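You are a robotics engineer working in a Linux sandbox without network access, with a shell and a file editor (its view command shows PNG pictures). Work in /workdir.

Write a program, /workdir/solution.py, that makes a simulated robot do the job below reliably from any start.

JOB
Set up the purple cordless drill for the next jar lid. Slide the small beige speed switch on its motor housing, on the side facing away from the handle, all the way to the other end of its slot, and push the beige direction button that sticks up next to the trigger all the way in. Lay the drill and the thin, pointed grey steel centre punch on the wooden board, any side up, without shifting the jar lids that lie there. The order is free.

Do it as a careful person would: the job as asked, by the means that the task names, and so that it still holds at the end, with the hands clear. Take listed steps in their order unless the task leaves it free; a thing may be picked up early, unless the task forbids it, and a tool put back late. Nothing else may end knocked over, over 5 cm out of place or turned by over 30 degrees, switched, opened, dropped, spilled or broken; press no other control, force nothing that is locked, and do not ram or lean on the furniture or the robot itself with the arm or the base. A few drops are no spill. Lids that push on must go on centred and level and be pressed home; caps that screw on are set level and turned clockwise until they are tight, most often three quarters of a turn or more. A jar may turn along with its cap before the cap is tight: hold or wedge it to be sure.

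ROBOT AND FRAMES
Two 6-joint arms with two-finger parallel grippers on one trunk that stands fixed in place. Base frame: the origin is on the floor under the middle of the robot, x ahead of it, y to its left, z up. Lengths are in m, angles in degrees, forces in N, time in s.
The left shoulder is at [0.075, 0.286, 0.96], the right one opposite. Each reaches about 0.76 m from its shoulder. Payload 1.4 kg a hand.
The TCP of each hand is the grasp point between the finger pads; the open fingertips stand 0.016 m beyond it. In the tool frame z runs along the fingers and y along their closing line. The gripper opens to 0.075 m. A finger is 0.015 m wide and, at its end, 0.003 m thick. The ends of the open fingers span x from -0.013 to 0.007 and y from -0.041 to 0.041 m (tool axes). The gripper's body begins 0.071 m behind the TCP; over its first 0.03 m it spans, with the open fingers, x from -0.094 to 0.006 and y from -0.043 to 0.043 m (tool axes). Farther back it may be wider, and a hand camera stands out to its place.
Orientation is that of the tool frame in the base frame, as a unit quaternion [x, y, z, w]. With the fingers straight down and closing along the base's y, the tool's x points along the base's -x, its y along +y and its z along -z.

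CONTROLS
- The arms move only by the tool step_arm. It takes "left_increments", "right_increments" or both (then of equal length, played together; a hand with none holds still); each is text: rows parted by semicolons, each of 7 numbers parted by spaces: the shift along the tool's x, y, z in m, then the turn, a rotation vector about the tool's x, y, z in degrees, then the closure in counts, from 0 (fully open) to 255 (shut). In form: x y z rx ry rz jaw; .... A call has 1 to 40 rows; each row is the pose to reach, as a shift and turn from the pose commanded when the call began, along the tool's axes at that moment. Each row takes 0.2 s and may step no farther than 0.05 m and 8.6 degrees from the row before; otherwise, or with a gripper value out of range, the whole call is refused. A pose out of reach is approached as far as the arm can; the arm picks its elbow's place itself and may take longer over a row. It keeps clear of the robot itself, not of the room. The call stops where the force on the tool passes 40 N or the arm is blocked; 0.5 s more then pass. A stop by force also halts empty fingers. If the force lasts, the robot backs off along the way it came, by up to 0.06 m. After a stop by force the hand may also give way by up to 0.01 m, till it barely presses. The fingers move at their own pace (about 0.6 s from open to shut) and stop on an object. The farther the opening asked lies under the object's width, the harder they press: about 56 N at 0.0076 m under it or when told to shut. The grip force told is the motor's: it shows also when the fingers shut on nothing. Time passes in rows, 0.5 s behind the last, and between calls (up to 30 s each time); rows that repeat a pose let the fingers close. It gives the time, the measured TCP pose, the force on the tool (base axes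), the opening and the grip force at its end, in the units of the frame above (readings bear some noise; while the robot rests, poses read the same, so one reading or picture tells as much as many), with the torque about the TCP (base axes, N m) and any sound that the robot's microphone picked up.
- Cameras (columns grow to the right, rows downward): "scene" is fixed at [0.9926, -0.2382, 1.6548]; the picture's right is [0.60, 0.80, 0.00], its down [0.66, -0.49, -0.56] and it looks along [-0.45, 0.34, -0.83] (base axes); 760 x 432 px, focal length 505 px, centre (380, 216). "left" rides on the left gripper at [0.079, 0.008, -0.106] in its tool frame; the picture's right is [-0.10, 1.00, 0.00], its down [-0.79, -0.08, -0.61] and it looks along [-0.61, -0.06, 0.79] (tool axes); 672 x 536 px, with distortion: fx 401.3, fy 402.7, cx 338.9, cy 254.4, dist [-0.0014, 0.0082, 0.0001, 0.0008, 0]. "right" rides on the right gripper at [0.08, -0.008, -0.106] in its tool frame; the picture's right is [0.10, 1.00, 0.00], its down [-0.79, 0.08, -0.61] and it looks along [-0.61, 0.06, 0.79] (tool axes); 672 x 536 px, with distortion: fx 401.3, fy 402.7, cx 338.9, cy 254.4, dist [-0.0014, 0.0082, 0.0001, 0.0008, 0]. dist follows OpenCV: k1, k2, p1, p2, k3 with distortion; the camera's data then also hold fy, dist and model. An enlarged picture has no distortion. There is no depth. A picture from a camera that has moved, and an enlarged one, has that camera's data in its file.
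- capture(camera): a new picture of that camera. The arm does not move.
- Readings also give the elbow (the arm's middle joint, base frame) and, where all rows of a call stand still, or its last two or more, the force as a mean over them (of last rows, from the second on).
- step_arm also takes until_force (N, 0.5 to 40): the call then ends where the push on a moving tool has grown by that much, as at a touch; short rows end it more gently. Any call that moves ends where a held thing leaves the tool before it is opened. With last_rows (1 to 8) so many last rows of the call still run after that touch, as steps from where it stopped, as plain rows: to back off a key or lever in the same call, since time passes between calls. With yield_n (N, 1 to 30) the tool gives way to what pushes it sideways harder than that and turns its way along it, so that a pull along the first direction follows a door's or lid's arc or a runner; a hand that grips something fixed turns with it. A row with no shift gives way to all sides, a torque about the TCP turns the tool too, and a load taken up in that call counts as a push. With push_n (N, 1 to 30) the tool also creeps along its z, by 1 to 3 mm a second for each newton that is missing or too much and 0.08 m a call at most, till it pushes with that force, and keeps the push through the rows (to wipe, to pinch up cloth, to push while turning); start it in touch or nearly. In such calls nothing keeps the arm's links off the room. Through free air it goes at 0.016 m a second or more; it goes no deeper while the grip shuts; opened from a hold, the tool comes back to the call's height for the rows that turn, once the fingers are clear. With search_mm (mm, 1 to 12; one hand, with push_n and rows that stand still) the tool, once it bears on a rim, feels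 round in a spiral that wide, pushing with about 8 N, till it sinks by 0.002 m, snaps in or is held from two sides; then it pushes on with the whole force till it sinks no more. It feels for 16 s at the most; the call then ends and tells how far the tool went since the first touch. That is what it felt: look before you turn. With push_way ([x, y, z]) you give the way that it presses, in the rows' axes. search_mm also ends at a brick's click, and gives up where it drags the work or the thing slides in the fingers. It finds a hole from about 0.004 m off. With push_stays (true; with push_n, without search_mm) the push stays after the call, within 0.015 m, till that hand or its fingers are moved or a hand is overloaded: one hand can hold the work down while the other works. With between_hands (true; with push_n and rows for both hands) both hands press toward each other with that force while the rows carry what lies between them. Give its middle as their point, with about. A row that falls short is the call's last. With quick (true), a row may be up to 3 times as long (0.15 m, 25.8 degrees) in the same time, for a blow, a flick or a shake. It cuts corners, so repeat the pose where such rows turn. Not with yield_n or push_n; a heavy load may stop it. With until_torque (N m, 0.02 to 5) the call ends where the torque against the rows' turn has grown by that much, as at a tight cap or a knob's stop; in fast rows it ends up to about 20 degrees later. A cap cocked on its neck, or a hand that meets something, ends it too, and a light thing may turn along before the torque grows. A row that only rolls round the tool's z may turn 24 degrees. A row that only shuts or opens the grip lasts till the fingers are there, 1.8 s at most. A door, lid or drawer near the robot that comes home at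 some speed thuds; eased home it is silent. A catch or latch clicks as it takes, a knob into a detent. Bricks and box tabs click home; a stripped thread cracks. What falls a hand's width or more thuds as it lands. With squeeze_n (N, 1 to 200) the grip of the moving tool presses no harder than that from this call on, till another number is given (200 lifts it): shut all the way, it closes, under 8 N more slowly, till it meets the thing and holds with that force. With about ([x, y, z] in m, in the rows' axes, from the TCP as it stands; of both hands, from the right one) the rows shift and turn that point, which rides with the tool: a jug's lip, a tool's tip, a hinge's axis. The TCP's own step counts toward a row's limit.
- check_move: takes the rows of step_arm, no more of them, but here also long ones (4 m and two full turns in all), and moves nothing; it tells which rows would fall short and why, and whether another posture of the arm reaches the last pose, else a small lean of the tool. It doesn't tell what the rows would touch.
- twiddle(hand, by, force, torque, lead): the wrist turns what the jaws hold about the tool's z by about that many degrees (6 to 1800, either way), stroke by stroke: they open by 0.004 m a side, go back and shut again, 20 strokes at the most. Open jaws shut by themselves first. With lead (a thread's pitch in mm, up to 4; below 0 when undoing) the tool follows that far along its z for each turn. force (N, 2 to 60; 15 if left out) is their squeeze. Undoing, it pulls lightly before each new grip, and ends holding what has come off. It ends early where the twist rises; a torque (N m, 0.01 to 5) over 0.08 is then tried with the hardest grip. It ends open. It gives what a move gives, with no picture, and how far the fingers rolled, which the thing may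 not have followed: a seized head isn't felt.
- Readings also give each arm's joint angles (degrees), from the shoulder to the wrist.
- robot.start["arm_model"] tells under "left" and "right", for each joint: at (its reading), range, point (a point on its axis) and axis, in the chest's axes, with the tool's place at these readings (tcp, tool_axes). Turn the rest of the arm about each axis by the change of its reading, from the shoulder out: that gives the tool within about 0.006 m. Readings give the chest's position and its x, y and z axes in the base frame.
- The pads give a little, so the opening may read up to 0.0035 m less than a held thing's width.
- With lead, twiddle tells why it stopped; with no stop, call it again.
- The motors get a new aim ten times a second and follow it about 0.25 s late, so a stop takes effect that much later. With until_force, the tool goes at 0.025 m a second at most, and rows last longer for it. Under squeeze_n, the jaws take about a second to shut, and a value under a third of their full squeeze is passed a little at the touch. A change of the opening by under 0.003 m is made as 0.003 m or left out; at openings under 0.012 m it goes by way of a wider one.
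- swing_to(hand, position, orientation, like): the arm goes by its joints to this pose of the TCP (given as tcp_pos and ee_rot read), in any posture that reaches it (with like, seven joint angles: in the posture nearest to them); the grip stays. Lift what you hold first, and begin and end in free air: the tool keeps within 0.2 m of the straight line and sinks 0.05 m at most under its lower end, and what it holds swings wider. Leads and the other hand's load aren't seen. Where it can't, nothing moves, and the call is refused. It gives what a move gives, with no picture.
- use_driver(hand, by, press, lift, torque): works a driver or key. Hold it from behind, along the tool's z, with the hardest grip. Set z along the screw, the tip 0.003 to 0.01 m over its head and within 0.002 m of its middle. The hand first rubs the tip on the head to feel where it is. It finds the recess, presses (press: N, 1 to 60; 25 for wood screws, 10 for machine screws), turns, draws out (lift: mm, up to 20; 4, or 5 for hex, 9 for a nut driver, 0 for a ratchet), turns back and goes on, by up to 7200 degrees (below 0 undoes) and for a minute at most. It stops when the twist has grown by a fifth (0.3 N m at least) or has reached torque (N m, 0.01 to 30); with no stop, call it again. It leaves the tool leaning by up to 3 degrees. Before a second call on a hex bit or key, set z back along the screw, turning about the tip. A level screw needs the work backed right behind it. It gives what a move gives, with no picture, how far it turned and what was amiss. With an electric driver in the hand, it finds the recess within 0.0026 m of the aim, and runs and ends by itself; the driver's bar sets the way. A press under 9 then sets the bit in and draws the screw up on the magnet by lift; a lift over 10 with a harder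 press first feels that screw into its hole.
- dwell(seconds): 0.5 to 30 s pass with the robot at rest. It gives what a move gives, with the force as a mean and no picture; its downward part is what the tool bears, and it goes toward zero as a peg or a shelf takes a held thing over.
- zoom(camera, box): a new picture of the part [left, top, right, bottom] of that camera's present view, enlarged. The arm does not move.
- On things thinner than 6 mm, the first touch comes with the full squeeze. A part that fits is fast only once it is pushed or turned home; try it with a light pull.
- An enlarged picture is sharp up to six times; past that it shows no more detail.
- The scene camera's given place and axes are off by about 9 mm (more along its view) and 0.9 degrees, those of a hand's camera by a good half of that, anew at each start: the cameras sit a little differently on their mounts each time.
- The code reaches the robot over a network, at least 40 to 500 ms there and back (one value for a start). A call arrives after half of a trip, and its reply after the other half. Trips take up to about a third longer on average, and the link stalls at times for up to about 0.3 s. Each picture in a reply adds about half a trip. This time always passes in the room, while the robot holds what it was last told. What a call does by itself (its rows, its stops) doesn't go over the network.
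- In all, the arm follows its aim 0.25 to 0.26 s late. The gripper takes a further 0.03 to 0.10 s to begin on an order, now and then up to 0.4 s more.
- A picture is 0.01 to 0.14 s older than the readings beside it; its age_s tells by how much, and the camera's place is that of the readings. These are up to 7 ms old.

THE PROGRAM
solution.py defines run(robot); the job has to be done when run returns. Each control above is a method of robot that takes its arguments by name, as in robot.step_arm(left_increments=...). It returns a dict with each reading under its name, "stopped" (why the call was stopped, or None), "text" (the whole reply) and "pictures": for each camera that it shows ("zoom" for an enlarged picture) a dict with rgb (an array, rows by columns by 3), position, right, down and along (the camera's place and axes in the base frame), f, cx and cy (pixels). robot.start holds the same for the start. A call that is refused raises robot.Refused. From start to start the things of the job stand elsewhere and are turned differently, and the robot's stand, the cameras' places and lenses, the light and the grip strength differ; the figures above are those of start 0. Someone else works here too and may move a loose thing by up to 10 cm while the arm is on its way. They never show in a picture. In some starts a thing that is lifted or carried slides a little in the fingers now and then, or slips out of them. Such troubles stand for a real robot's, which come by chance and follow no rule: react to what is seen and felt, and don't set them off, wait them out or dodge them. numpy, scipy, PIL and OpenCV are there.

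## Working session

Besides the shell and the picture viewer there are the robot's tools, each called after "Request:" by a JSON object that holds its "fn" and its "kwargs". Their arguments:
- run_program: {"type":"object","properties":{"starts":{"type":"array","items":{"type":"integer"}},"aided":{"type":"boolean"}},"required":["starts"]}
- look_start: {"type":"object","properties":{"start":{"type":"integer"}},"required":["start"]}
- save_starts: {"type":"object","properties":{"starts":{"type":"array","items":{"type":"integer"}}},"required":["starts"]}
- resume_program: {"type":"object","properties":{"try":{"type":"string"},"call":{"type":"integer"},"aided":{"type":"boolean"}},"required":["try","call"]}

Start 0 reads:
t: 0.0
left_tcp_pos: [0.2635, 0.0664, 0.9855]
left_ee_rot: [0.003, 1.0, -0.004, -0.002]
left_force: [1.2, 0.2, 0.6]
left_moment: [-0.04, 0.0, -0.01]
left_width: 0.075
left_grip_force: 0.1
left_joint angles: [43.2, 15.0, 0.0, 86.3, 78.6, 89.6, 42.9]
left_elbow: [0.124, 0.2401, 1.2151]
right_tcp_pos: [0.2818, -0.1781, 1.0227]
right_ee_rot: [0.0, 1.0, 0.004, 0.001]
right_force: [-0.5, -0.2, 0.0]
right_moment: [0.02, 0.01, 0.02]
right_width: 0.075
right_grip_force: 0.1
right_joint angles: [24.4, 4.8, 0.0, 89.8, 85.1, 89.6, 24.4]
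right_elbow: [0.0981, -0.283, 1.2229]
chest position: [-0.0, -0.0001, 0.96]
chest axes: [[1.0, 0.0, 0.0], [0.0, 1.0, 0.0], [0.0, 0.0, 1.0]]
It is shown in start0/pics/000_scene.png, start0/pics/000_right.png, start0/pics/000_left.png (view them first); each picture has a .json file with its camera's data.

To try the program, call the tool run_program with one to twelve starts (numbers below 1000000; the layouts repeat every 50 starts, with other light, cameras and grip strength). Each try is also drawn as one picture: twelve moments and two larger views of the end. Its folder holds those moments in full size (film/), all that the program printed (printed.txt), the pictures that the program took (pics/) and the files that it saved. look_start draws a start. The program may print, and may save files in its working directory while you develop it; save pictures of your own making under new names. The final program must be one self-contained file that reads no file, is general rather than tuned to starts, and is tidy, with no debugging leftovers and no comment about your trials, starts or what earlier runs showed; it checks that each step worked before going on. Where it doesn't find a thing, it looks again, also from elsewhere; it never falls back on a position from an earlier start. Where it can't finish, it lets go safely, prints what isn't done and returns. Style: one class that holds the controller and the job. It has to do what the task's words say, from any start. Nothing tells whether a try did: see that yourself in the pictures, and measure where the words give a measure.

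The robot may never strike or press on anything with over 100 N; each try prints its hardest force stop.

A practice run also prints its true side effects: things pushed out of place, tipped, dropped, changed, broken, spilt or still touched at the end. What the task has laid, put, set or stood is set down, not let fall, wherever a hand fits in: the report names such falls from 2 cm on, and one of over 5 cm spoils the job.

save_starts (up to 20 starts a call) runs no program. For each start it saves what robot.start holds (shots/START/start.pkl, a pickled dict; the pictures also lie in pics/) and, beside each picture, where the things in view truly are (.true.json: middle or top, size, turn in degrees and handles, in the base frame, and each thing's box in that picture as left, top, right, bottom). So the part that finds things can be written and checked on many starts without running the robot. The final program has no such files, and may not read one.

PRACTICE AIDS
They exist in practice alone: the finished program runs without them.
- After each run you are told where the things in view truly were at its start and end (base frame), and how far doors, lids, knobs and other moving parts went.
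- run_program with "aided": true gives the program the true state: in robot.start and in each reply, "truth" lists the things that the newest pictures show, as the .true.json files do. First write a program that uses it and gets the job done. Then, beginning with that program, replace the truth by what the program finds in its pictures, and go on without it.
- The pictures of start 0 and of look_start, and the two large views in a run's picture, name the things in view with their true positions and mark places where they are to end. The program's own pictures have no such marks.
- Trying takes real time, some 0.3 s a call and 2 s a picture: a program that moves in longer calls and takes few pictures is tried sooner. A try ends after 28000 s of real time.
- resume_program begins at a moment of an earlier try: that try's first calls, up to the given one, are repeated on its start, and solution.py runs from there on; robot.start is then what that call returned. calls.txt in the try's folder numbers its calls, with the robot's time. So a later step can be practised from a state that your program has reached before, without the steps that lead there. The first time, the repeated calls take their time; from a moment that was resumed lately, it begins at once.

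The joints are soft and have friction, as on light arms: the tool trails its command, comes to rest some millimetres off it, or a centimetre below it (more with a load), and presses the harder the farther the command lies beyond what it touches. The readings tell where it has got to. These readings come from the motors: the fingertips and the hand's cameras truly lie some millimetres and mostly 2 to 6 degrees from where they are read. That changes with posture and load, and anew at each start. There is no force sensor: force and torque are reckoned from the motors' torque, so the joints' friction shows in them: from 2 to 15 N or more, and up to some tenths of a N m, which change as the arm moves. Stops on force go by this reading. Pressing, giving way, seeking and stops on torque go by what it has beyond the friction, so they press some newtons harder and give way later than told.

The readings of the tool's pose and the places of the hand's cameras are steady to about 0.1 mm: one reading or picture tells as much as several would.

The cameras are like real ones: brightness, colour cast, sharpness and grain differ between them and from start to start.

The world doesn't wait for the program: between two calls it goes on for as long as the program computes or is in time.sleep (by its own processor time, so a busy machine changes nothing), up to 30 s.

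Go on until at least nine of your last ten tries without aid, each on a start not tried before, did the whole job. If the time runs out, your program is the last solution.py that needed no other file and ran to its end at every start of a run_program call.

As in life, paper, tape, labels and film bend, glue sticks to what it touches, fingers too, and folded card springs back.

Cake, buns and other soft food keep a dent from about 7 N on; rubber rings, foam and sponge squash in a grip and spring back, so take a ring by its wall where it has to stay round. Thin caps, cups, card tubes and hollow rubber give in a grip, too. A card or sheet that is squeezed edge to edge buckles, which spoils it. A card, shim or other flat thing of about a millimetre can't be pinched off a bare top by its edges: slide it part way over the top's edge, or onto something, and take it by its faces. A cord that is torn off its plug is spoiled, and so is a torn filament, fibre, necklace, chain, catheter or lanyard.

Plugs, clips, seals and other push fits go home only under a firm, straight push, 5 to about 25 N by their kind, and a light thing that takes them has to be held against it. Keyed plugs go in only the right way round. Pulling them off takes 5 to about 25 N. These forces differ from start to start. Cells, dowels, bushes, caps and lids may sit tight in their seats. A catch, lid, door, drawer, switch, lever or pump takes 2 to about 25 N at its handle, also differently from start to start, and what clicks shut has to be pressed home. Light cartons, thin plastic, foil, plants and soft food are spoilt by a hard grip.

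```bash
cd /workdir; ls -laR . | head -50; cat start0/pics/*.json; nproc; free -g; python3 -c "import sys; print(sys.version)"; pip list 2>/dev/null
```

```text
.:
total 16
drwxr-xr-x  4 agent agent 4096 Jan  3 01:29 .
drwxr-xr-x 22 root  root  4096 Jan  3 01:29 ..
drwxr-xr-x  2 agent agent 4096 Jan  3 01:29 pics
drwxr-xr-x  3 agent agent 4096 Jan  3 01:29 start0

./pics:
total 8
drwxr-xr-x 2 agent agent 4096 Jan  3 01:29 .
drwxr-xr-x 4 agent agent 4096 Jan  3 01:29 ..

./start0:
total 12
drwxr-xr-x 3 agent agent 4096 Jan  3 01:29 .
drwxr-xr-x 4 agent agent 4096 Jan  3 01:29 ..
drwxr-xr-x 2 agent agent 4096 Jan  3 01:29 pics

./start0/pics:
total 1332
drwxr-xr-x 2 agent agent   4096 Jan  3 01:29 .
drwxr-xr-x 3 agent agent   4096 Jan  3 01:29 ..
-rw-r--r-- 1 agent agent    278 Jan  1  1970 000_left.json
-rw-r--r-- 1 agent agent 382354 Jan  1  1970 000_left.png
-rw-r--r-- 1 agent agent    275 Jan  1  1970 000_right.json
-rw-r--r-- 1 agent agent 462335 Jan  1  1970 000_right.png
-rw-r--r-- 1 agent agent    197 Jan  1  1970 000_scene.json
-rw-r--r-- 1 agent agent 492164 Jan  1  1970 000_scene.png
{"position": [0.1843, 0.0751, 1.0921], "right": [0.1057, 0.9944, -0.0076], "down": [0.7894, -0.0792, 0.6087], "along": [0.6048, -0.0705, -0.7934], "f": 401.3, "cx": 338.9, "cy": 254.4, "fy": 402.7, "dist": [-0.0014, 0.0082, 0.0001, 0.0008, 0], "model": "radial", "age_s": 0.038}{"position": [0.203, -0.1873, 1.129], "right": [-0.0937, 0.9956, 0.0072], "down": [0.7871, 0.0696, 0.6128], "along": [0.6096, 0.0631, -0.7902], "f": 401.3, "cx": 338.9, "cy": 254.4, "fy": 402.7, "dist": [-0.0014, 0.0082, 0.0001, 0.0008, 0], "model": "radial", "age_s": 0.052}{"position": [0.9926, -0.2382, 1.6548], "right": [0.5976, 0.8018, 0.0], "down": [0.6629, -0.4941, -0.5625], "along": [-0.451, 0.3362, -0.8268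], "f": 504.9, "cx": 380.0, "cy": 216.0, "age_s": 0.064}2
               total        used        free      shared  buff/cache   available
Mem:               3           0           3           0           0           3
Swap:              0           0           0
3.13.15 (main, Aug  5 2026, 12:25:43) [GCC 15.3.0]
```

View /workdir/start0/pics/000_scene.png

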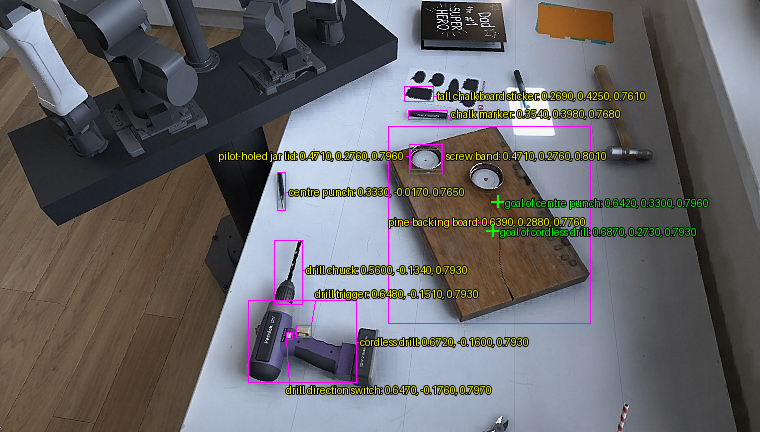

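View /workdir/start0/pics/000_right.png

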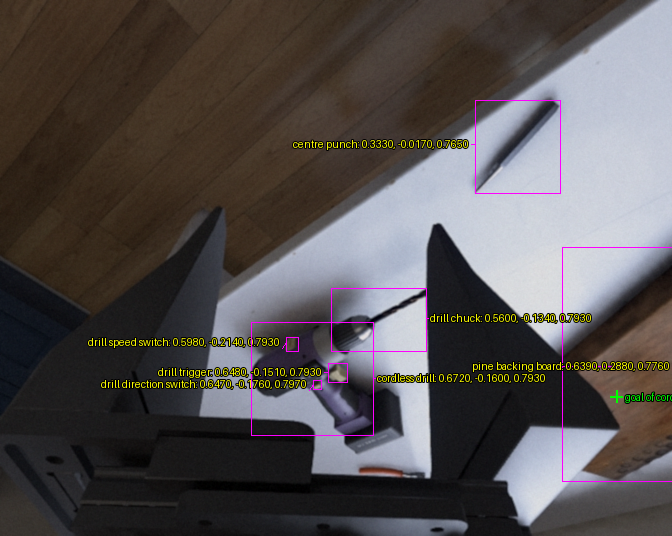

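View /workdir/start0/pics/000_left.png

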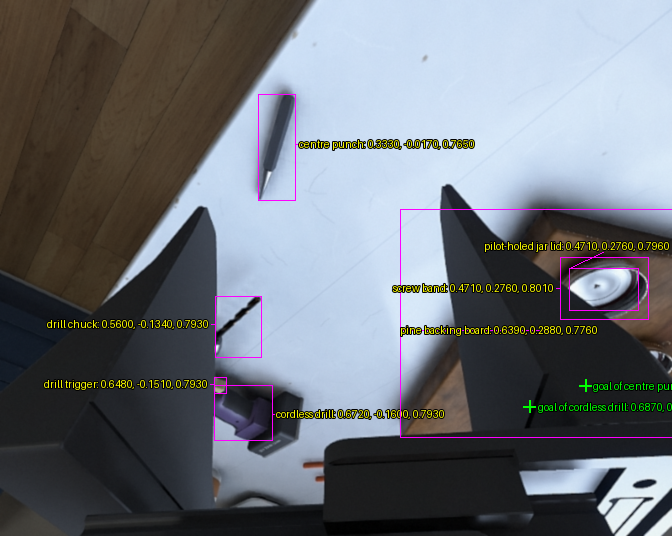

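Request:
{"fn": "save_starts", "kwargs": {"starts": [0,1,2,3,4,5,6,7,8,9,10,11,12,13,14,15,16,17,18,19]}}

```text
shots/0: start.pkl, pics/000_scene.true.json, pics/000_right.true.json, pics/000_left.true.json
shots/1: start.pkl, pics/000_scene.true.json, pics/000_right.true.json, pics/000_left.true.json
shots/2: start.pkl, pics/000_scene.true.json, pics/000_right.true.json, pics/000_left.true.json
shots/3: start.pkl, pics/000_scene.true.json, pics/000_right.true.json, pics/000_left.true.json
shots/4: start.pkl, pics/000_scene.true.json, pics/000_right.true.json, pics/000_left.true.json
shots/5: start.pkl, pics/000_scene.true.json, pics/000_right.true.json, pics/000_left.true.json
shots/6: start.pkl, pics/000_scene.true.json, pics/000_right.true.json, pics/000_left.true.json
shots/7: start.pkl, pics/000_scene.true.json, pics/000_right.true.json, pics/000_left.true.json
shots/8: start.pkl, pics/000_scene.true.json, pics/000_right.true.json, pics/000_left.true.json
shots/9: start.pkl, pics/000_scene.true.json, pics/000_right.true.json, pics/000_left.true.json
shots/10: start.pkl, pics/000_scene.true.json, pics/000_right.true.json, pics/000_left.true.json
shots/11: start.pkl, pics/000_scene.true.json, pics/000_right.true.json, pics/000_left.true.json
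shots/12: start.pkl, pics/000_scene.true.json, pics/000_right.true.json, pics/000_left.true.json
shots/13: start.pkl, pics/000_scene.true.json, pics/000_right.true.json, pics/000_left.true.json
shots/14: start.pkl, pics/000_scene.true.json, pics/000_right.true.json, pics/000_left.true.json
shots/15: start.pkl, pics/000_scene.true.json, pics/000_right.true.json, pics/000_left.true.json
shots/16: start.pkl, pics/000_scene.true.json, pics/000_right.true.json, pics/000_left.true.json
shots/17: start.pkl, pics/000_scene.true.json, pics/000_right.true.json, pics/000_left.true.json
shots/18: start.pkl, pics/000_scene.true.json, pics/000_right.true.json, pics/000_left.true.json
shots/19: start.pkl, pics/000_scene.true.json, pics/000_right.true.json, pics/000_left.true.json
```

```bash
cd /workdir; ls -R shots | head -40; python3 -c "
import numpy, scipy, cv2, PIL
print(numpy.__version__, scipy.__version__, cv2.__version__, PIL.__version__)"; python3 -c "import matplotlib; print(matplotlib.__version__)"; python3 -c "import torch"; python3 -c "import sklearn"; which gcc g++ cc
```

```text
shots:
0
1
10
11
12
13
14
15
16
17
18
19
2
3
4
5
6
7
8
9

shots/0:
pics
start.pkl

shots/0/pics:
000_left.json
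000_left.png
000_left.true.json
000_right.json
000_right.png
000_right.true.json
000_scene.json
000_scene.png
000_scene.true.json

shots/1:
pics
start.pkl
2.3.5 1.16.1 4.12.0 12.3.0Traceback (most recent call last):
  File "<string>", line 1, in <module>
    import matplotlib; print(matplotlib.__version__)
    ^^^^^^^^^^^^^^^^^
ModuleNotFoundError: No module named 'matplotlib'
Traceback (most recent call last):
  File "<string>", line 1, in <module>
    import torch
ModuleNotFoundError: No module named 'torch'
Traceback (most recent call last):
  File "<string>", line 1, in <module>
    import sklearn
ModuleNotFoundError: No module named 'sklearn'
which: no gcc in (/usr/local/sbin:/usr/local/bin:/usr/sbin:/usr/bin:/sbin:/bin)
which: no g++ in (/usr/local/sbin:/usr/local/bin:/usr/sbin:/usr/bin:/sbin:/bin)
which: no cc in (/usr/local/sbin:/usr/local/bin:/usr/sbin:/usr/bin:/sbin:/bin)
```

```bash
cd /workdir; python3 -c "
import pickle, json, numpy as np
s=pickle.load(open('shots/0/start.pkl','rb'))
for k,v in s.items():
    if k=='pictures':
        for c,p in v.items():
            print(c,{a:(b if a!='rgb' else b.shape) for a,b in p.items()})
    else: print(k, ':', v)
"; cat shots/0/pics/000_scene.true.json; echo; cat shots/0/pics/000_right.true.json
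```

```text
stopped : None
text : t: 0.0
left_tcp_pos: [0.2635, 0.0664, 0.9855]
left_ee_rot: [0.003, 1.0, -0.004, -0.002]
left_force: [1.2, 0.2, 0.6]
left_moment: [-0.04, 0.0, -0.01]
left_width: 0.075
left_grip_force: 0.1
left_joint angles: [43.2, 15.0, 0.0, 86.3, 78.6, 89.6, 42.9]
left_elbow: [0.124, 0.2401, 1.2151]
right_tcp_pos: [0.2818, -0.1781, 1.0227]
right_ee_rot: [0.0, 1.0, 0.004, 0.001]
right_force: [-0.5, -0.2, 0.0]
right_moment: [0.02, 0.01, 0.02]
right_width: 0.075
right_grip_force: 0.1
right_joint angles: [24.4, 4.8, 0.0, 89.8, 85.1, 89.6, 24.4]
right_elbow: [0.0981, -0.283, 1.2229]
chest position: [-0.0, -0.0001, 0.96]
chest axes: [[1.0, 0.0, 0.0], [0.0, 1.0, 0.0], [0.0, 0.0, 1.0]]
t : 0.0
left_tcp_pos : [0.2635, 0.0664, 0.9855]
left_ee_rot : [0.003, 1.0, -0.004, -0.002]
left_force : [1.2, 0.2, 0.6]
left_moment : [-0.04, 0.0, -0.01]
left_width : 0.075
left_grip_force : 0.1
left_joint angles : [43.2, 15.0, 0.0, 86.3, 78.6, 89.6, 42.9]
left_elbow : [0.124, 0.2401, 1.2151]
right_tcp_pos : [0.2818, -0.1781, 1.0227]
right_ee_rot : [0.0, 1.0, 0.004, 0.001]
right_force : [-0.5, -0.2, 0.0]
right_moment : [0.02, 0.01, 0.02]
right_width : 0.075
right_grip_force : 0.1
right_joint angles : [24.4, 4.8, 0.0, 89.8, 85.1, 89.6, 24.4]
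right_elbow : [0.0981, -0.283, 1.2229]
chest position : [-0.0, -0.0001, 0.96]
chest axes : [[1.0, 0.0, 0.0], [0.0, 1.0, 0.0], [0.0, 0.0, 1.0]]
scene {'position': array([ 0.9926, -0.2382,  1.6548]), 'right': array([0.5976, 0.8018, 0.    ]), 'down': array([ 0.6629, -0.4941, -0.5625]), 'along': array([-0.451 ,  0.3362, -0.8268]), 'f': 504.9, 'cx': 380.0, 'cy': 216.0, 'age_s': 0.064, 'rgb': (432, 760, 3)}
right {'position': array([ 0.203 , -0.1873,  1.129 ]), 'right': array([-0.0937,  0.9956,  0.0072]), 'down': array([0.7871, 0.0696, 0.6128]), 'along': array([ 0.6096,  0.0631, -0.7902]), 'f': 401.3, 'cx': 338.9, 'cy': 254.4, 'fy': 402.7, 'dist': array([-0.0014,  0.0082,  0.0001,  0.0008,  0.    ]), 'model': 'radial', 'age_s': 0.052, 'rgb': (536, 672, 3)}
left {'position': array([0.1843, 0.0751, 1.0921]), 'right': array([ 0.1057,  0.9944, -0.0076]), 'down': array([ 0.7894, -0.0792,  0.6087]), 'along': array([ 0.6048, -0.0705, -0.7934]), 'f': 401.3, 'cx': 338.9, 'cy': 254.4, 'fy': 402.7, 'dist': array([-0.0014,  0.0082,  0.0001,  0.0008,  0.    ]), 'model': 'radial', 'age_s': 0.038, 'rgb': (536, 672, 3)}
arm_model : {'left': {'at': [43.17, 14.99, 0.0, 86.35, 78.58, 89.59, 42.86], 'range': [[-148.0, 173.0], [-88.0, 118.0], [0.0, 0.0], [2.0, 175.0], [-88.0, 88.0], [2.0, 178.0], [-118.0, 118.0]], 'point': [[0.06, 0.3, -0.0409], [0.0746, 0.2863, 0.0], [0.0746, 0.2863, 0.0], [0.1244, 0.2396, 0.255], [0.3082, 0.0672, 0.2657], [0.3371, 0.0401, 0.1918], [0.3081, 0.0669, 0.1564]], 'axis': [[0.0, 0.0, -1.0], [0.6842, 0.7293, 0.0], [0.0, 0.0, 0.0], [0.6842, 0.7293, 0.0], [0.6842, 0.7293, 0.0], [0.7293, -0.6842, 0.0015], [0.0038, 0.0063, 1.0]], 'slides': [False, False, False, False, False, False, False], 'tcp': [0.2636, 0.0663, 0.0256], 'tool_axes': [[-1.0, 0.0055, 0.0038], [0.0054, 1.0,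 -0.0063], [-0.0038, -0.0063, -1.0]]}, 'right': {'at': [24.37, 4.81, 0.0, 89.81, 85.11, 89.59, 24.41], 'range': [[-148.0, 173.0], [-88.0, 118.0], [0.0, 0.0], [2.0, 175.0], [-88.0, 88.0], [2.0, 178.0], [-118.0, 118.0]], 'point': [[0.06, -0.3, -0.0409], [0.0782, -0.2917, 0.0], [0.0782, -0.2917, 0.0], [0.0984, -0.2826, 0.2631], [0.3252, -0.1798, 0.3032], [0.3615, -0.1634, 0.2294], [0.3256, -0.1794, 0.1939]], 'axis': [[0.0, 0.0, 1.0], [-0.4126, 0.9109, 0.0], [0.0, 0.0, 0.0], [-0.4126, 0.9109, 0.0], [-0.4126, 0.9109, 0.0], [-0.9109, -0.4126, -0.0047], [0.0014, 0.0084, -1.0]], 'slides': [False, False, False, False, False, False, False], 'tcp': [0.2818, -0.1783, 0.0628], 'tool_axes': [[-1.0, 0.0007, -0.0014], [0.0007, 1.0, 0.0084], [0.0014, 0.0084, -1.0]]}}
{"time_s": 0.0, "things": [{"name": "drill speed switch", "centre": [0.598, -0.214, 0.793], "moves": "slides", "axis": [0.71, -0.71, 0.0], "now": 0.0, "shut_open": [0.0, 0.009]}, {"name": "drill direction switch", "centre": [0.647, -0.176, 0.797], "moves": "slides", "axis": [0.0, 0.0, 1.0], "now": 0.004, "shut_open": [-0.004, 0.004], "box": [286, 332, 292, 339]}, {"name": "cordless drill", "centre": [0.672, -0.16, 0.793], "size": [0.137, 0.066, 0.178], "yaw": 135.0, "tilt": 90, "foot_top_z": [0.76, 0.826], "box": [248, 300, 356, 382]}, {"name": "backing board", "top": [0.687, 0.273, 0.793], "size": [0.26, 0.22], "yaw": 162.0}, {"name": "centre punch", "centre": [0.333, -0.017, 0.765], "size": [0.102, 0.01, 0.011], "yaw": 155.0, "tilt": 0, "foot_top_z": [0.76, 0.771], "box": [277, 172, 285, 210]}, {"name": "pine backing board", "centre": [0.639, 0.288, 0.776], "size": [0.41, 0.268, 0.033], "yaw": 162.0, "tilt": 0, "foot_top_z": [0.76, 0.793], "box": [388, 126, 590, 323]}, {"name": "screw band", "centre": [0.471, 0.276, 0.801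], "size": [0.072, 0.072, 0.016], "yaw": -123.0, "tilt": 180, "foot_top_z": [0.793, 0.808], "box": [409, 144, 442, 173]}, {"name": "drill chuck", "centre": [0.56, -0.134, 0.793], "moves": "turns", "axis": [-0.71, 0.71, 0.0], "pivot": [0.545, -0.119, 0.793], "now": -0.0, "shut_open": [0.0, 360.0], "box": [274, 240, 302, 304]}, {"name": "pilot-holed jar lid", "centre": [0.471, 0.276, 0.796], "size": [0.068, 0.068, 0.004], "yaw": -123.0, "tilt": 180, "foot_top_z": [0.794, 0.798], "box": [410, 149, 441, 169]}, {"name": "chalk marker", "centre": [0.354, 0.398, 0.768], "size": [0.015, 0.015, 0.124], "yaw": -41.0, "tilt": 90, "foot_top_z": [0.758, 0.778], "box": [408, 110, 447, 119]}, {"name": "drill trigger", "centre": [0.648, -0.151, 0.793], "moves": "slides", "axis": [0.71, -0.71, 0.0], "now": -0.0, "shut_open": [0.0, 0.007], "box": [296, 325, 311, 337]}, {"name": "tall chalkboard sticker", "centre": [0.269, 0.425, 0.761], "size": [0.044, 0.064, 0.0], "yaw": -49.0, "tilt": 0, "foot_top_z": [0.761, 0.761], "box": [404, 86, 433, 101]}]}
{"time_s": 0.0, "things": [{"name": "drill speed switch", "centre": [0.598, -0.214, 0.793], "moves": "slides", "axis": [0.71, -0.71, 0.0], "now": 0.0, "shut_open": [0.0, 0.009], "box": [286, 337, 298, 351]}, {"name": "drill direction switch", "centre": [0.647, -0.176, 0.797], "moves": "slides", "axis": [0.0, 0.0, 1.0], "now": 0.004, "shut_open": [-0.004, 0.004], "box": [313, 380, 321, 389]}, {"name": "cordless drill", "centre": [0.672, -0.16, 0.793], "size": [0.137, 0.066, 0.178], "yaw": 135.0, "tilt": 90, "foot_top_z": [0.76, 0.826], "box": [251, 322, 373, 435]}, {"name": "backing board", "top": [0.687, 0.273, 0.793], "size": [0.26, 0.22], "yaw": 162.0}, {"name": "centre punch", "centre": [0.333, -0.017, 0.765], "size": [0.102, 0.01, 0.011], "yaw":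 155.0, "tilt": 0, "foot_top_z": [0.76, 0.771], "box": [475, 100, 560, 193]}, {"name": "pine backing board", "centre": [0.639, 0.288, 0.776], "size": [0.41, 0.268, 0.033], "yaw": 162.0, "tilt": 0, "foot_top_z": [0.76, 0.793], "box": [562, 247, 696, 481]}, {"name": "screw band", "centre": [0.471, 0.276, 0.801], "size": [0.072, 0.072, 0.016], "yaw": -123.0, "tilt": 180, "foot_top_z": [0.793, 0.808]}, {"name": "drill chuck", "centre": [0.56, -0.134, 0.793], "moves": "turns", "axis": [-0.71, 0.71, 0.0], "pivot": [0.545, -0.119, 0.793], "now": -0.0, "shut_open": [0.0, 360.0], "box": [331, 288, 426, 351]}, {"name": "pilot-holed jar lid", "centre": [0.471, 0.276, 0.796], "size": [0.068, 0.068, 0.004], "yaw": -123.0, "tilt": 180, "foot_top_z": [0.794, 0.798]}, {"name": "chalk marker", "centre": [0.354, 0.398, 0.768], "size": [0.015, 0.015, 0.124], "yaw": -41.0, "tilt": 90, "foot_top_z": [0.758, 0.778]}, {"name": "drill trigger", "centre": [0.648, -0.151, 0.793], "moves": "slides", "axis": [0.71, -0.71, 0.0], "now": -0.0, "shut_open": [0.0, 0.007], "box": [328, 363, 347, 382]}, {"name": "tall chalkboard sticker", "centre": [0.269, 0.425, 0.761], "size": [0.044, 0.064, 0.0], "yaw": -49.0, "tilt": 0, "foot_top_z": [0.761, 0.761]}]}
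```

```bash
cd /workdir; mkdir -p dev view; cat > dev/mont.py <<'E'
import sys, numpy as np
from PIL import Image, ImageDraw
def mont(files, cols, out, scale=1.0, labels=None):
    ims=[Image.open(f).convert('RGB') if isinstance(f,str) else Image.fromarray(f) for f in files]
    ims=[i.resize((int(i.width*scale),int(i.height*scale)),Image.LANCZOS) for i in ims]
    w=max(i.width for i in ims); h=max(i.height for i in ims)
    rows=(len(ims)+cols-1)//cols
    M=Image.new('RGB',(w*cols,h*rows))
    d=ImageDraw.Draw(M)
    for k,i in enumerate(ims):
        M.paste(i,((k%cols)*w,(k//cols)*h))
        if labels: d.text(((k%cols)*w+3,(k//cols)*h+3),str(labels[k]),fill=(255,255,0))
    M.save(out)
E
cd dev; python3 -c "
from mont import *
mont([f'../shots/{i}/pics/000_scene.png' for i in range(0,6)],2,'../view/m0.png',1.0,list(range(0,6)))
mont([f'../shots/{i}/pics/000_scene.png' for i in range(6,12)],2,'../view/m1.png',1.0,list(range(6,12)))
mont([f'../shots/{i}/pics/000_scene.png' for i in range(12,20)],2,'../view/m2.png',1.0,list(range(12,20)))
"
```

```text
(no output)
```

View /workdir/view/m0.png

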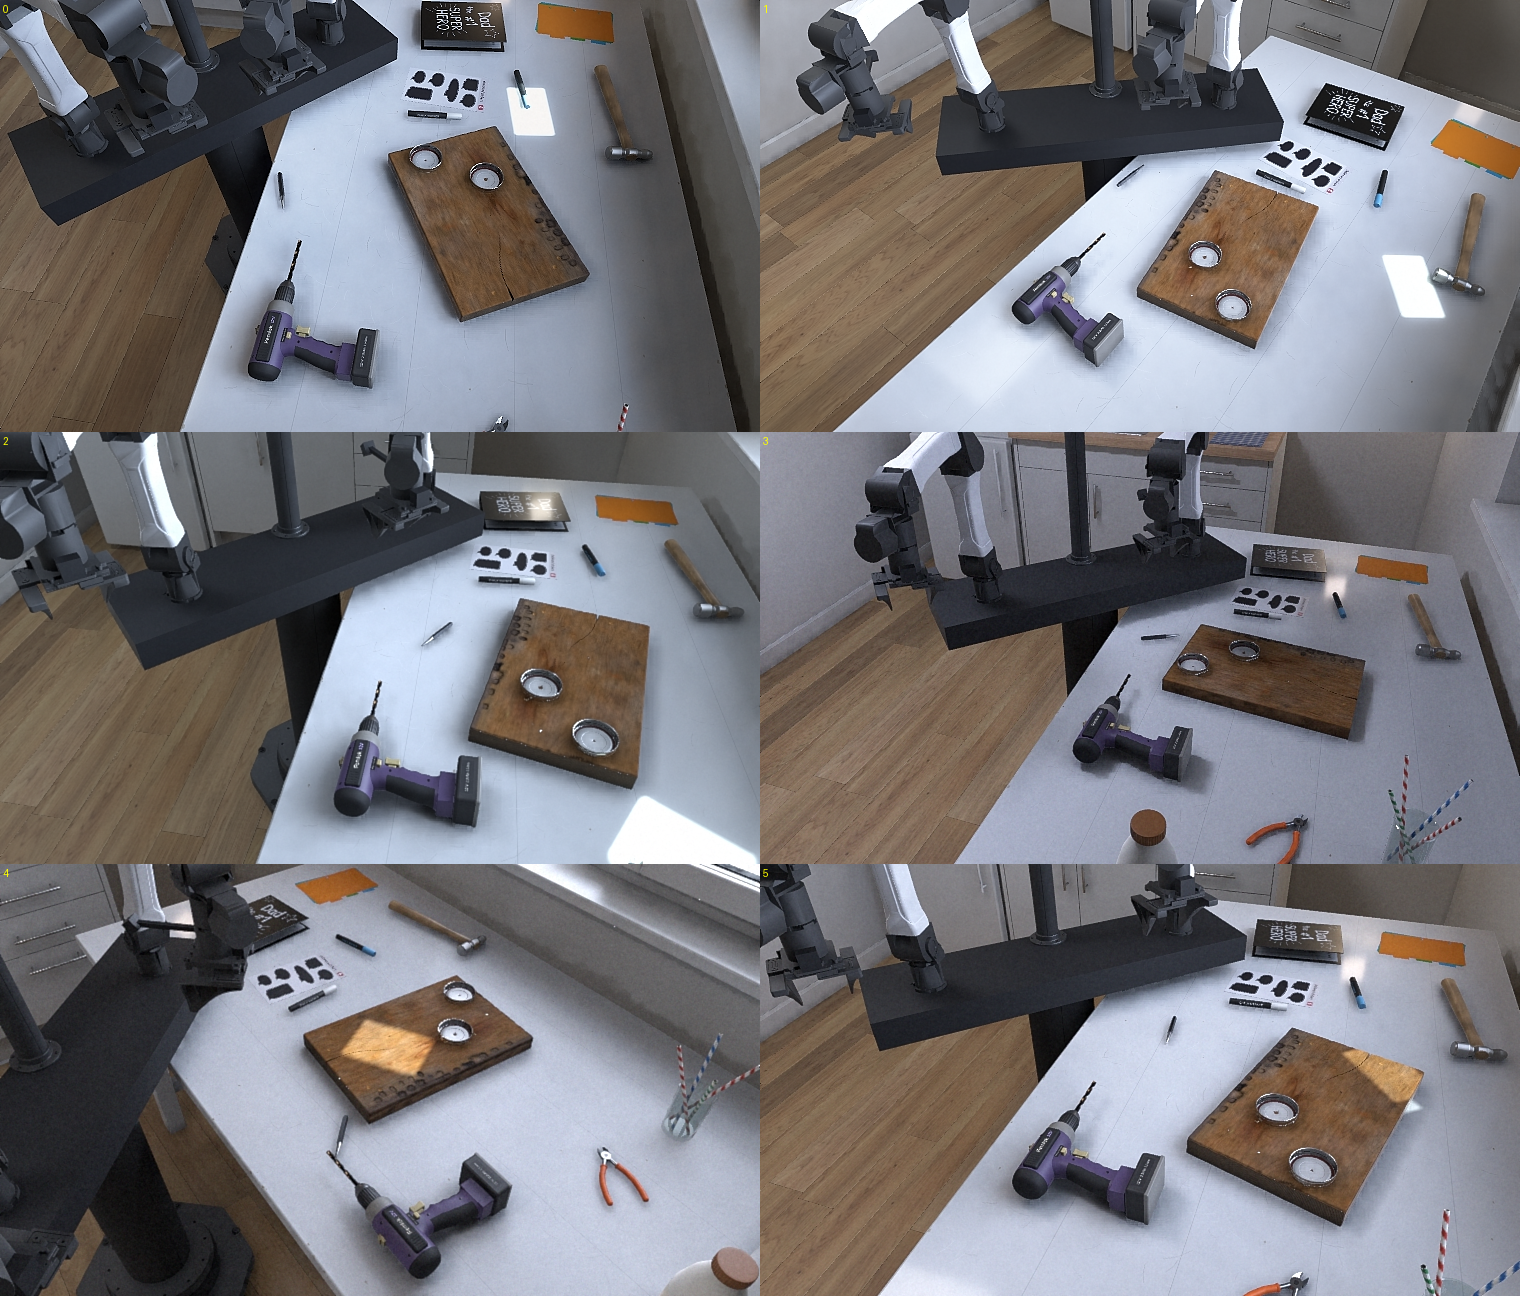

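View /workdir/view/m1.png

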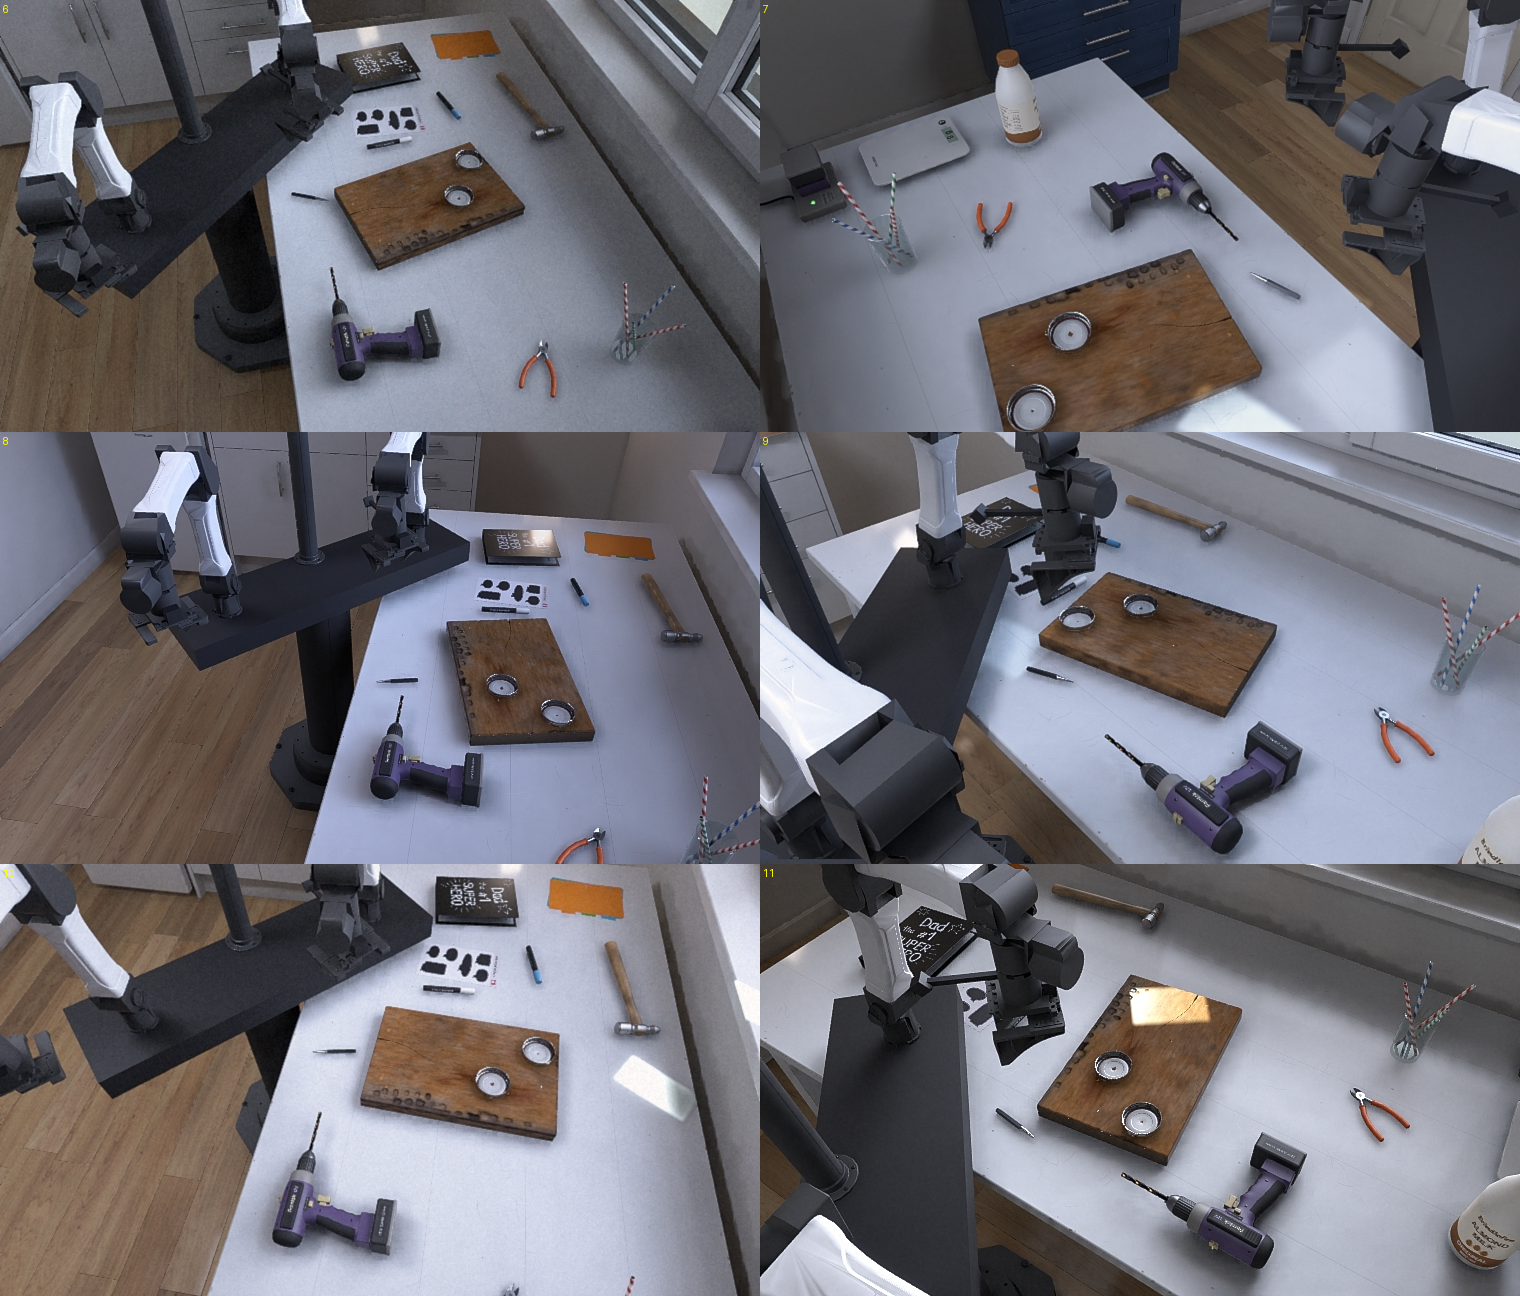

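View /workdir/view/m2.png

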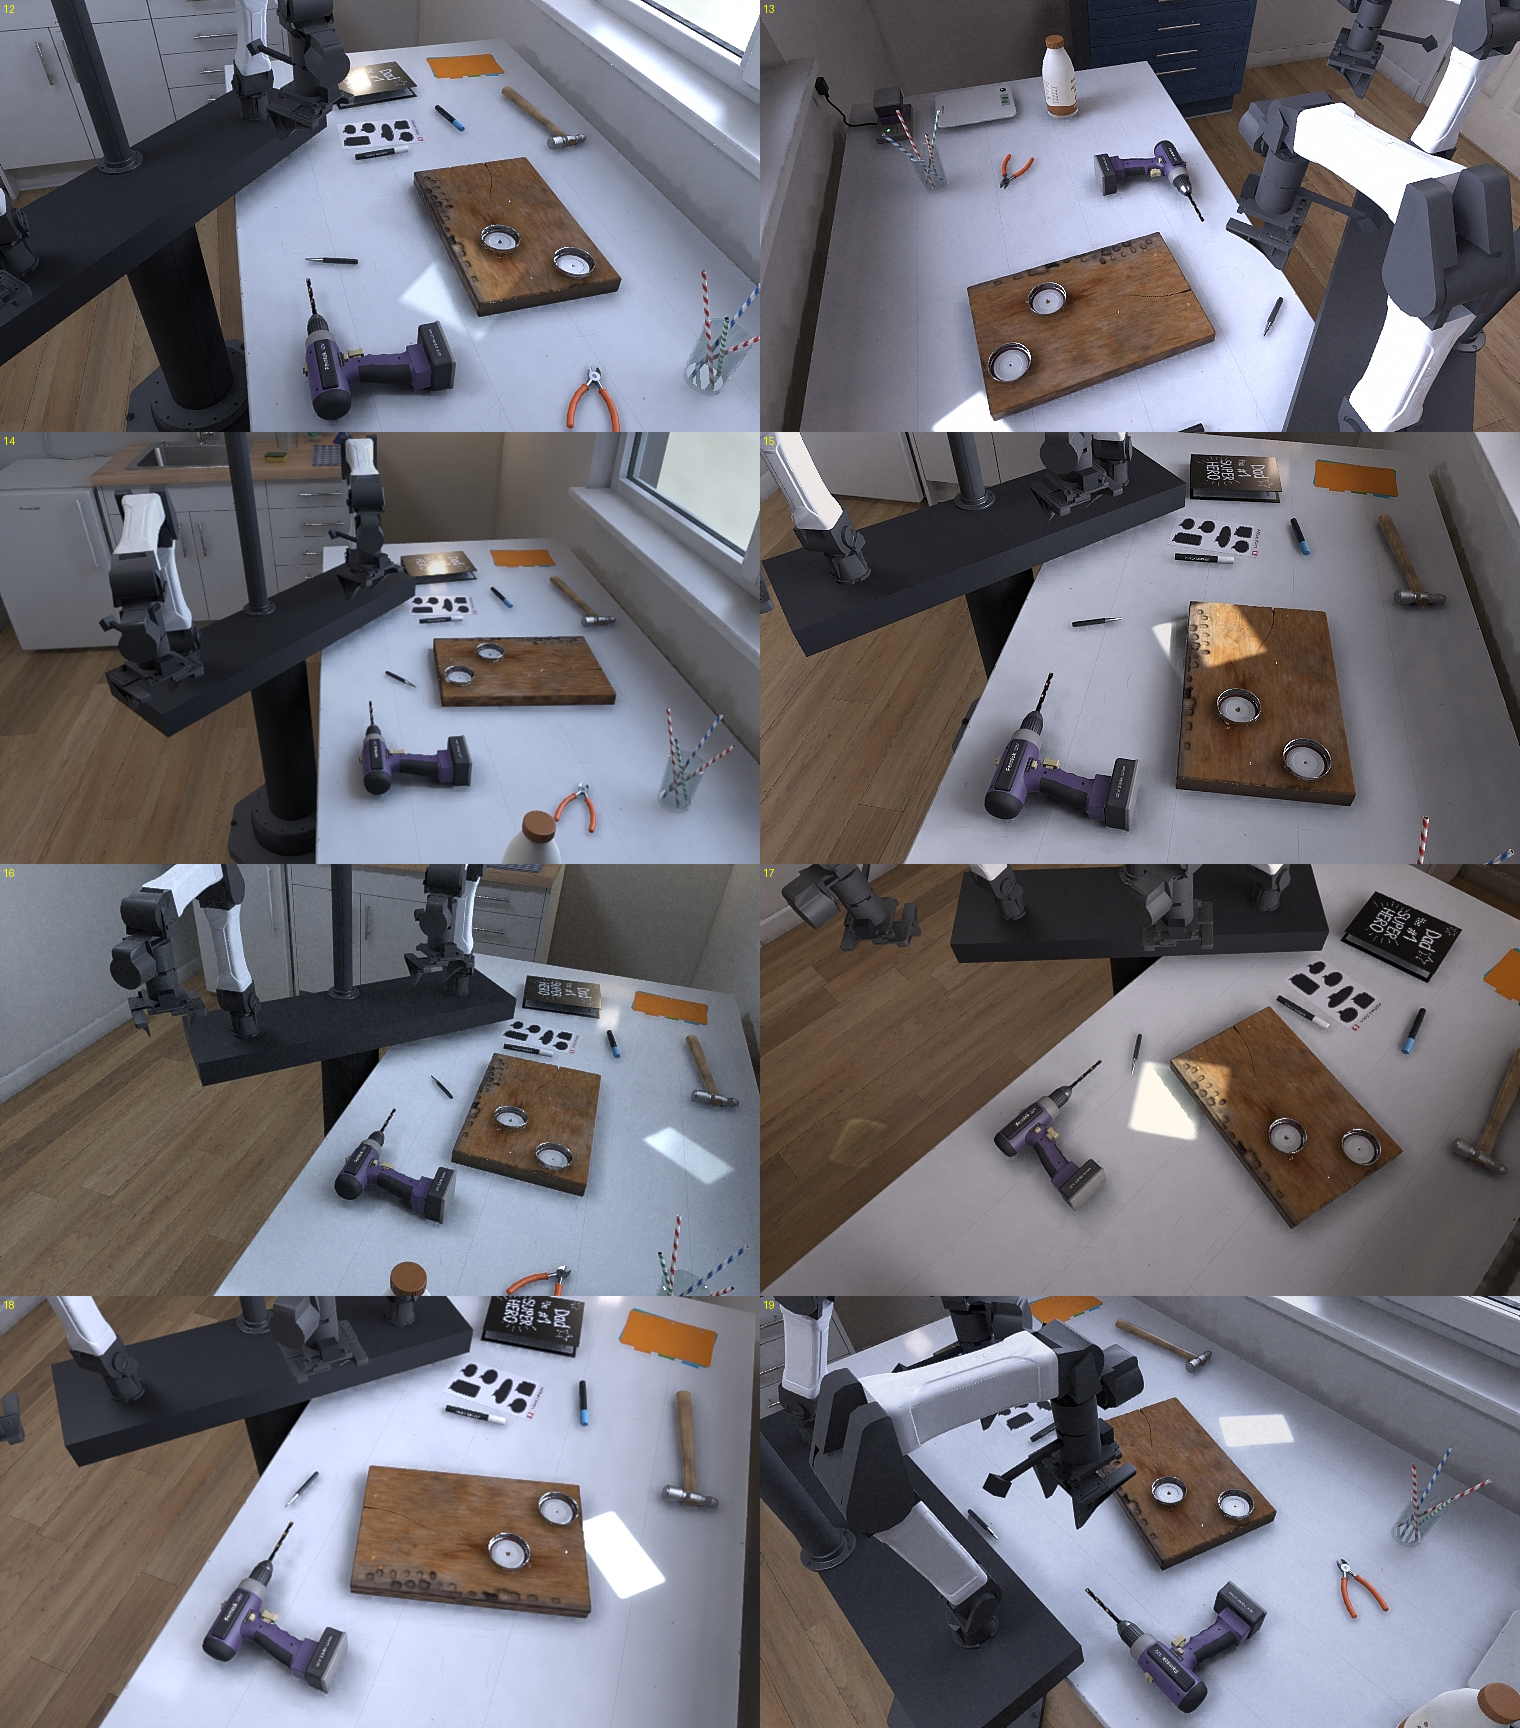

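Request:
{"fn": "save_starts", "kwargs": {"starts": [20,21,22,23,24,25,26,27,28,29,30,31,32,33,34]}}

```text
shots/20: start.pkl, pics/000_scene.true.json, pics/000_right.true.json, pics/000_left.true.json
shots/21: start.pkl, pics/000_scene.true.json, pics/000_right.true.json, pics/000_left.true.json
shots/22: start.pkl, pics/000_scene.true.json, pics/000_right.true.json, pics/000_left.true.json
shots/23: start.pkl, pics/000_scene.true.json, pics/000_right.true.json, pics/000_left.true.json
shots/24: start.pkl, pics/000_scene.true.json, pics/000_right.true.json, pics/000_left.true.json
shots/25: start.pkl, pics/000_scene.true.json, pics/000_right.true.json, pics/000_left.true.json
shots/26: start.pkl, pics/000_scene.true.json, pics/000_right.true.json, pics/000_left.true.json
shots/27: start.pkl, pics/000_scene.true.json, pics/000_right.true.json, pics/000_left.true.json
shots/28: start.pkl, pics/000_scene.true.json, pics/000_right.true.json, pics/000_left.true.json
shots/29: start.pkl, pics/000_scene.true.json, pics/000_right.true.json, pics/000_left.true.json
shots/30: start.pkl, pics/000_scene.true.json, pics/000_right.true.json, pics/000_left.true.json
shots/31: start.pkl, pics/000_scene.true.json, pics/000_right.true.json, pics/000_left.true.json
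shots/32: start.pkl, pics/000_scene.true.json, pics/000_right.true.json, pics/000_left.true.json
shots/33: start.pkl, pics/000_scene.true.json, pics/000_right.true.json, pics/000_left.true.json
shots/34: start.pkl, pics/000_scene.true.json, pics/000_right.true.json, pics/000_left.true.json
```

```bash
cd /workdir; cat > dev/tab.py <<'E'
import json, pickle, numpy as np, glob
def truth(i):
    T={}
    for c in ['scene','left','right']:
        for t in json.load(open(f'/workdir/shots/{i}/pics/000_{c}.true.json'))['things']:
            T.setdefault(t['name'],t)
    return T
if __name__=='__main__':
    names=set()
    for i in range(35):
        T=truth(i); names|=set(T)
        s=pickle.load(open(f'/workdir/shots/{i}/start.pkl','rb'))
        d=T['cordless drill']; p=T.get('centre punch'); b=T['pine backing board']; g=T['backing board']
        print(i,'drill',d['centre'],d['yaw'],d['tilt'],d['size'],'| punch',p['centre'],p['yaw'],p['size'],'| board',b['centre'],b['yaw'],b['size'],'| sw',T['drill speed switch']['now'],T['drill speed switch']['shut_open'],T['drill direction switch']['now'], s['chest position'])
    print(names)
    for i in range(35):
        s=pickle.load(open(f'/workdir/shots/{i}/start.pkl','rb'))
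        print(i,s['left_tcp_pos'],s['left_ee_rot'],s['right_tcp_pos'],s['right_ee_rot'],s['pictures']['scene']['position'],s['pictures']['scene']['f'],s['pictures']['right']['f'],s['pictures']['right']['rgb'].shape,s['arm_model']['right']['point'][0])
E
python3 dev/tab.py
```

```text
0 drill [0.672, -0.16, 0.793] 135.0 90 [0.137, 0.066, 0.178] | punch [0.333, -0.017, 0.765] 155.0 [0.102, 0.01, 0.011] | board [0.639, 0.288, 0.776] 162.0 [0.41, 0.268, 0.033] | sw 0.0 [0.0, 0.009] 0.004 [-0.0, -0.0001, 0.96]Traceback (most recent call last):
  File "/workdir/dev/tab.py", line 14, in <module>
    print(i,'drill',d['centre'],d['yaw'],d['tilt'],d['size'],'| punch',p['centre'],p['yaw'],p['size'],'| board',b['centre'],b['yaw'],b['size'],'| sw',T['drill speed switch']['now'],T['drill speed switch']['shut_open'],T['drill direction switch']['now'], s['chest position'])
                                                                                                                                                                                                                          ~^^^^^^^^^^^^^^^^^^^^^^^^^^
KeyError: 'drill direction switch'
```

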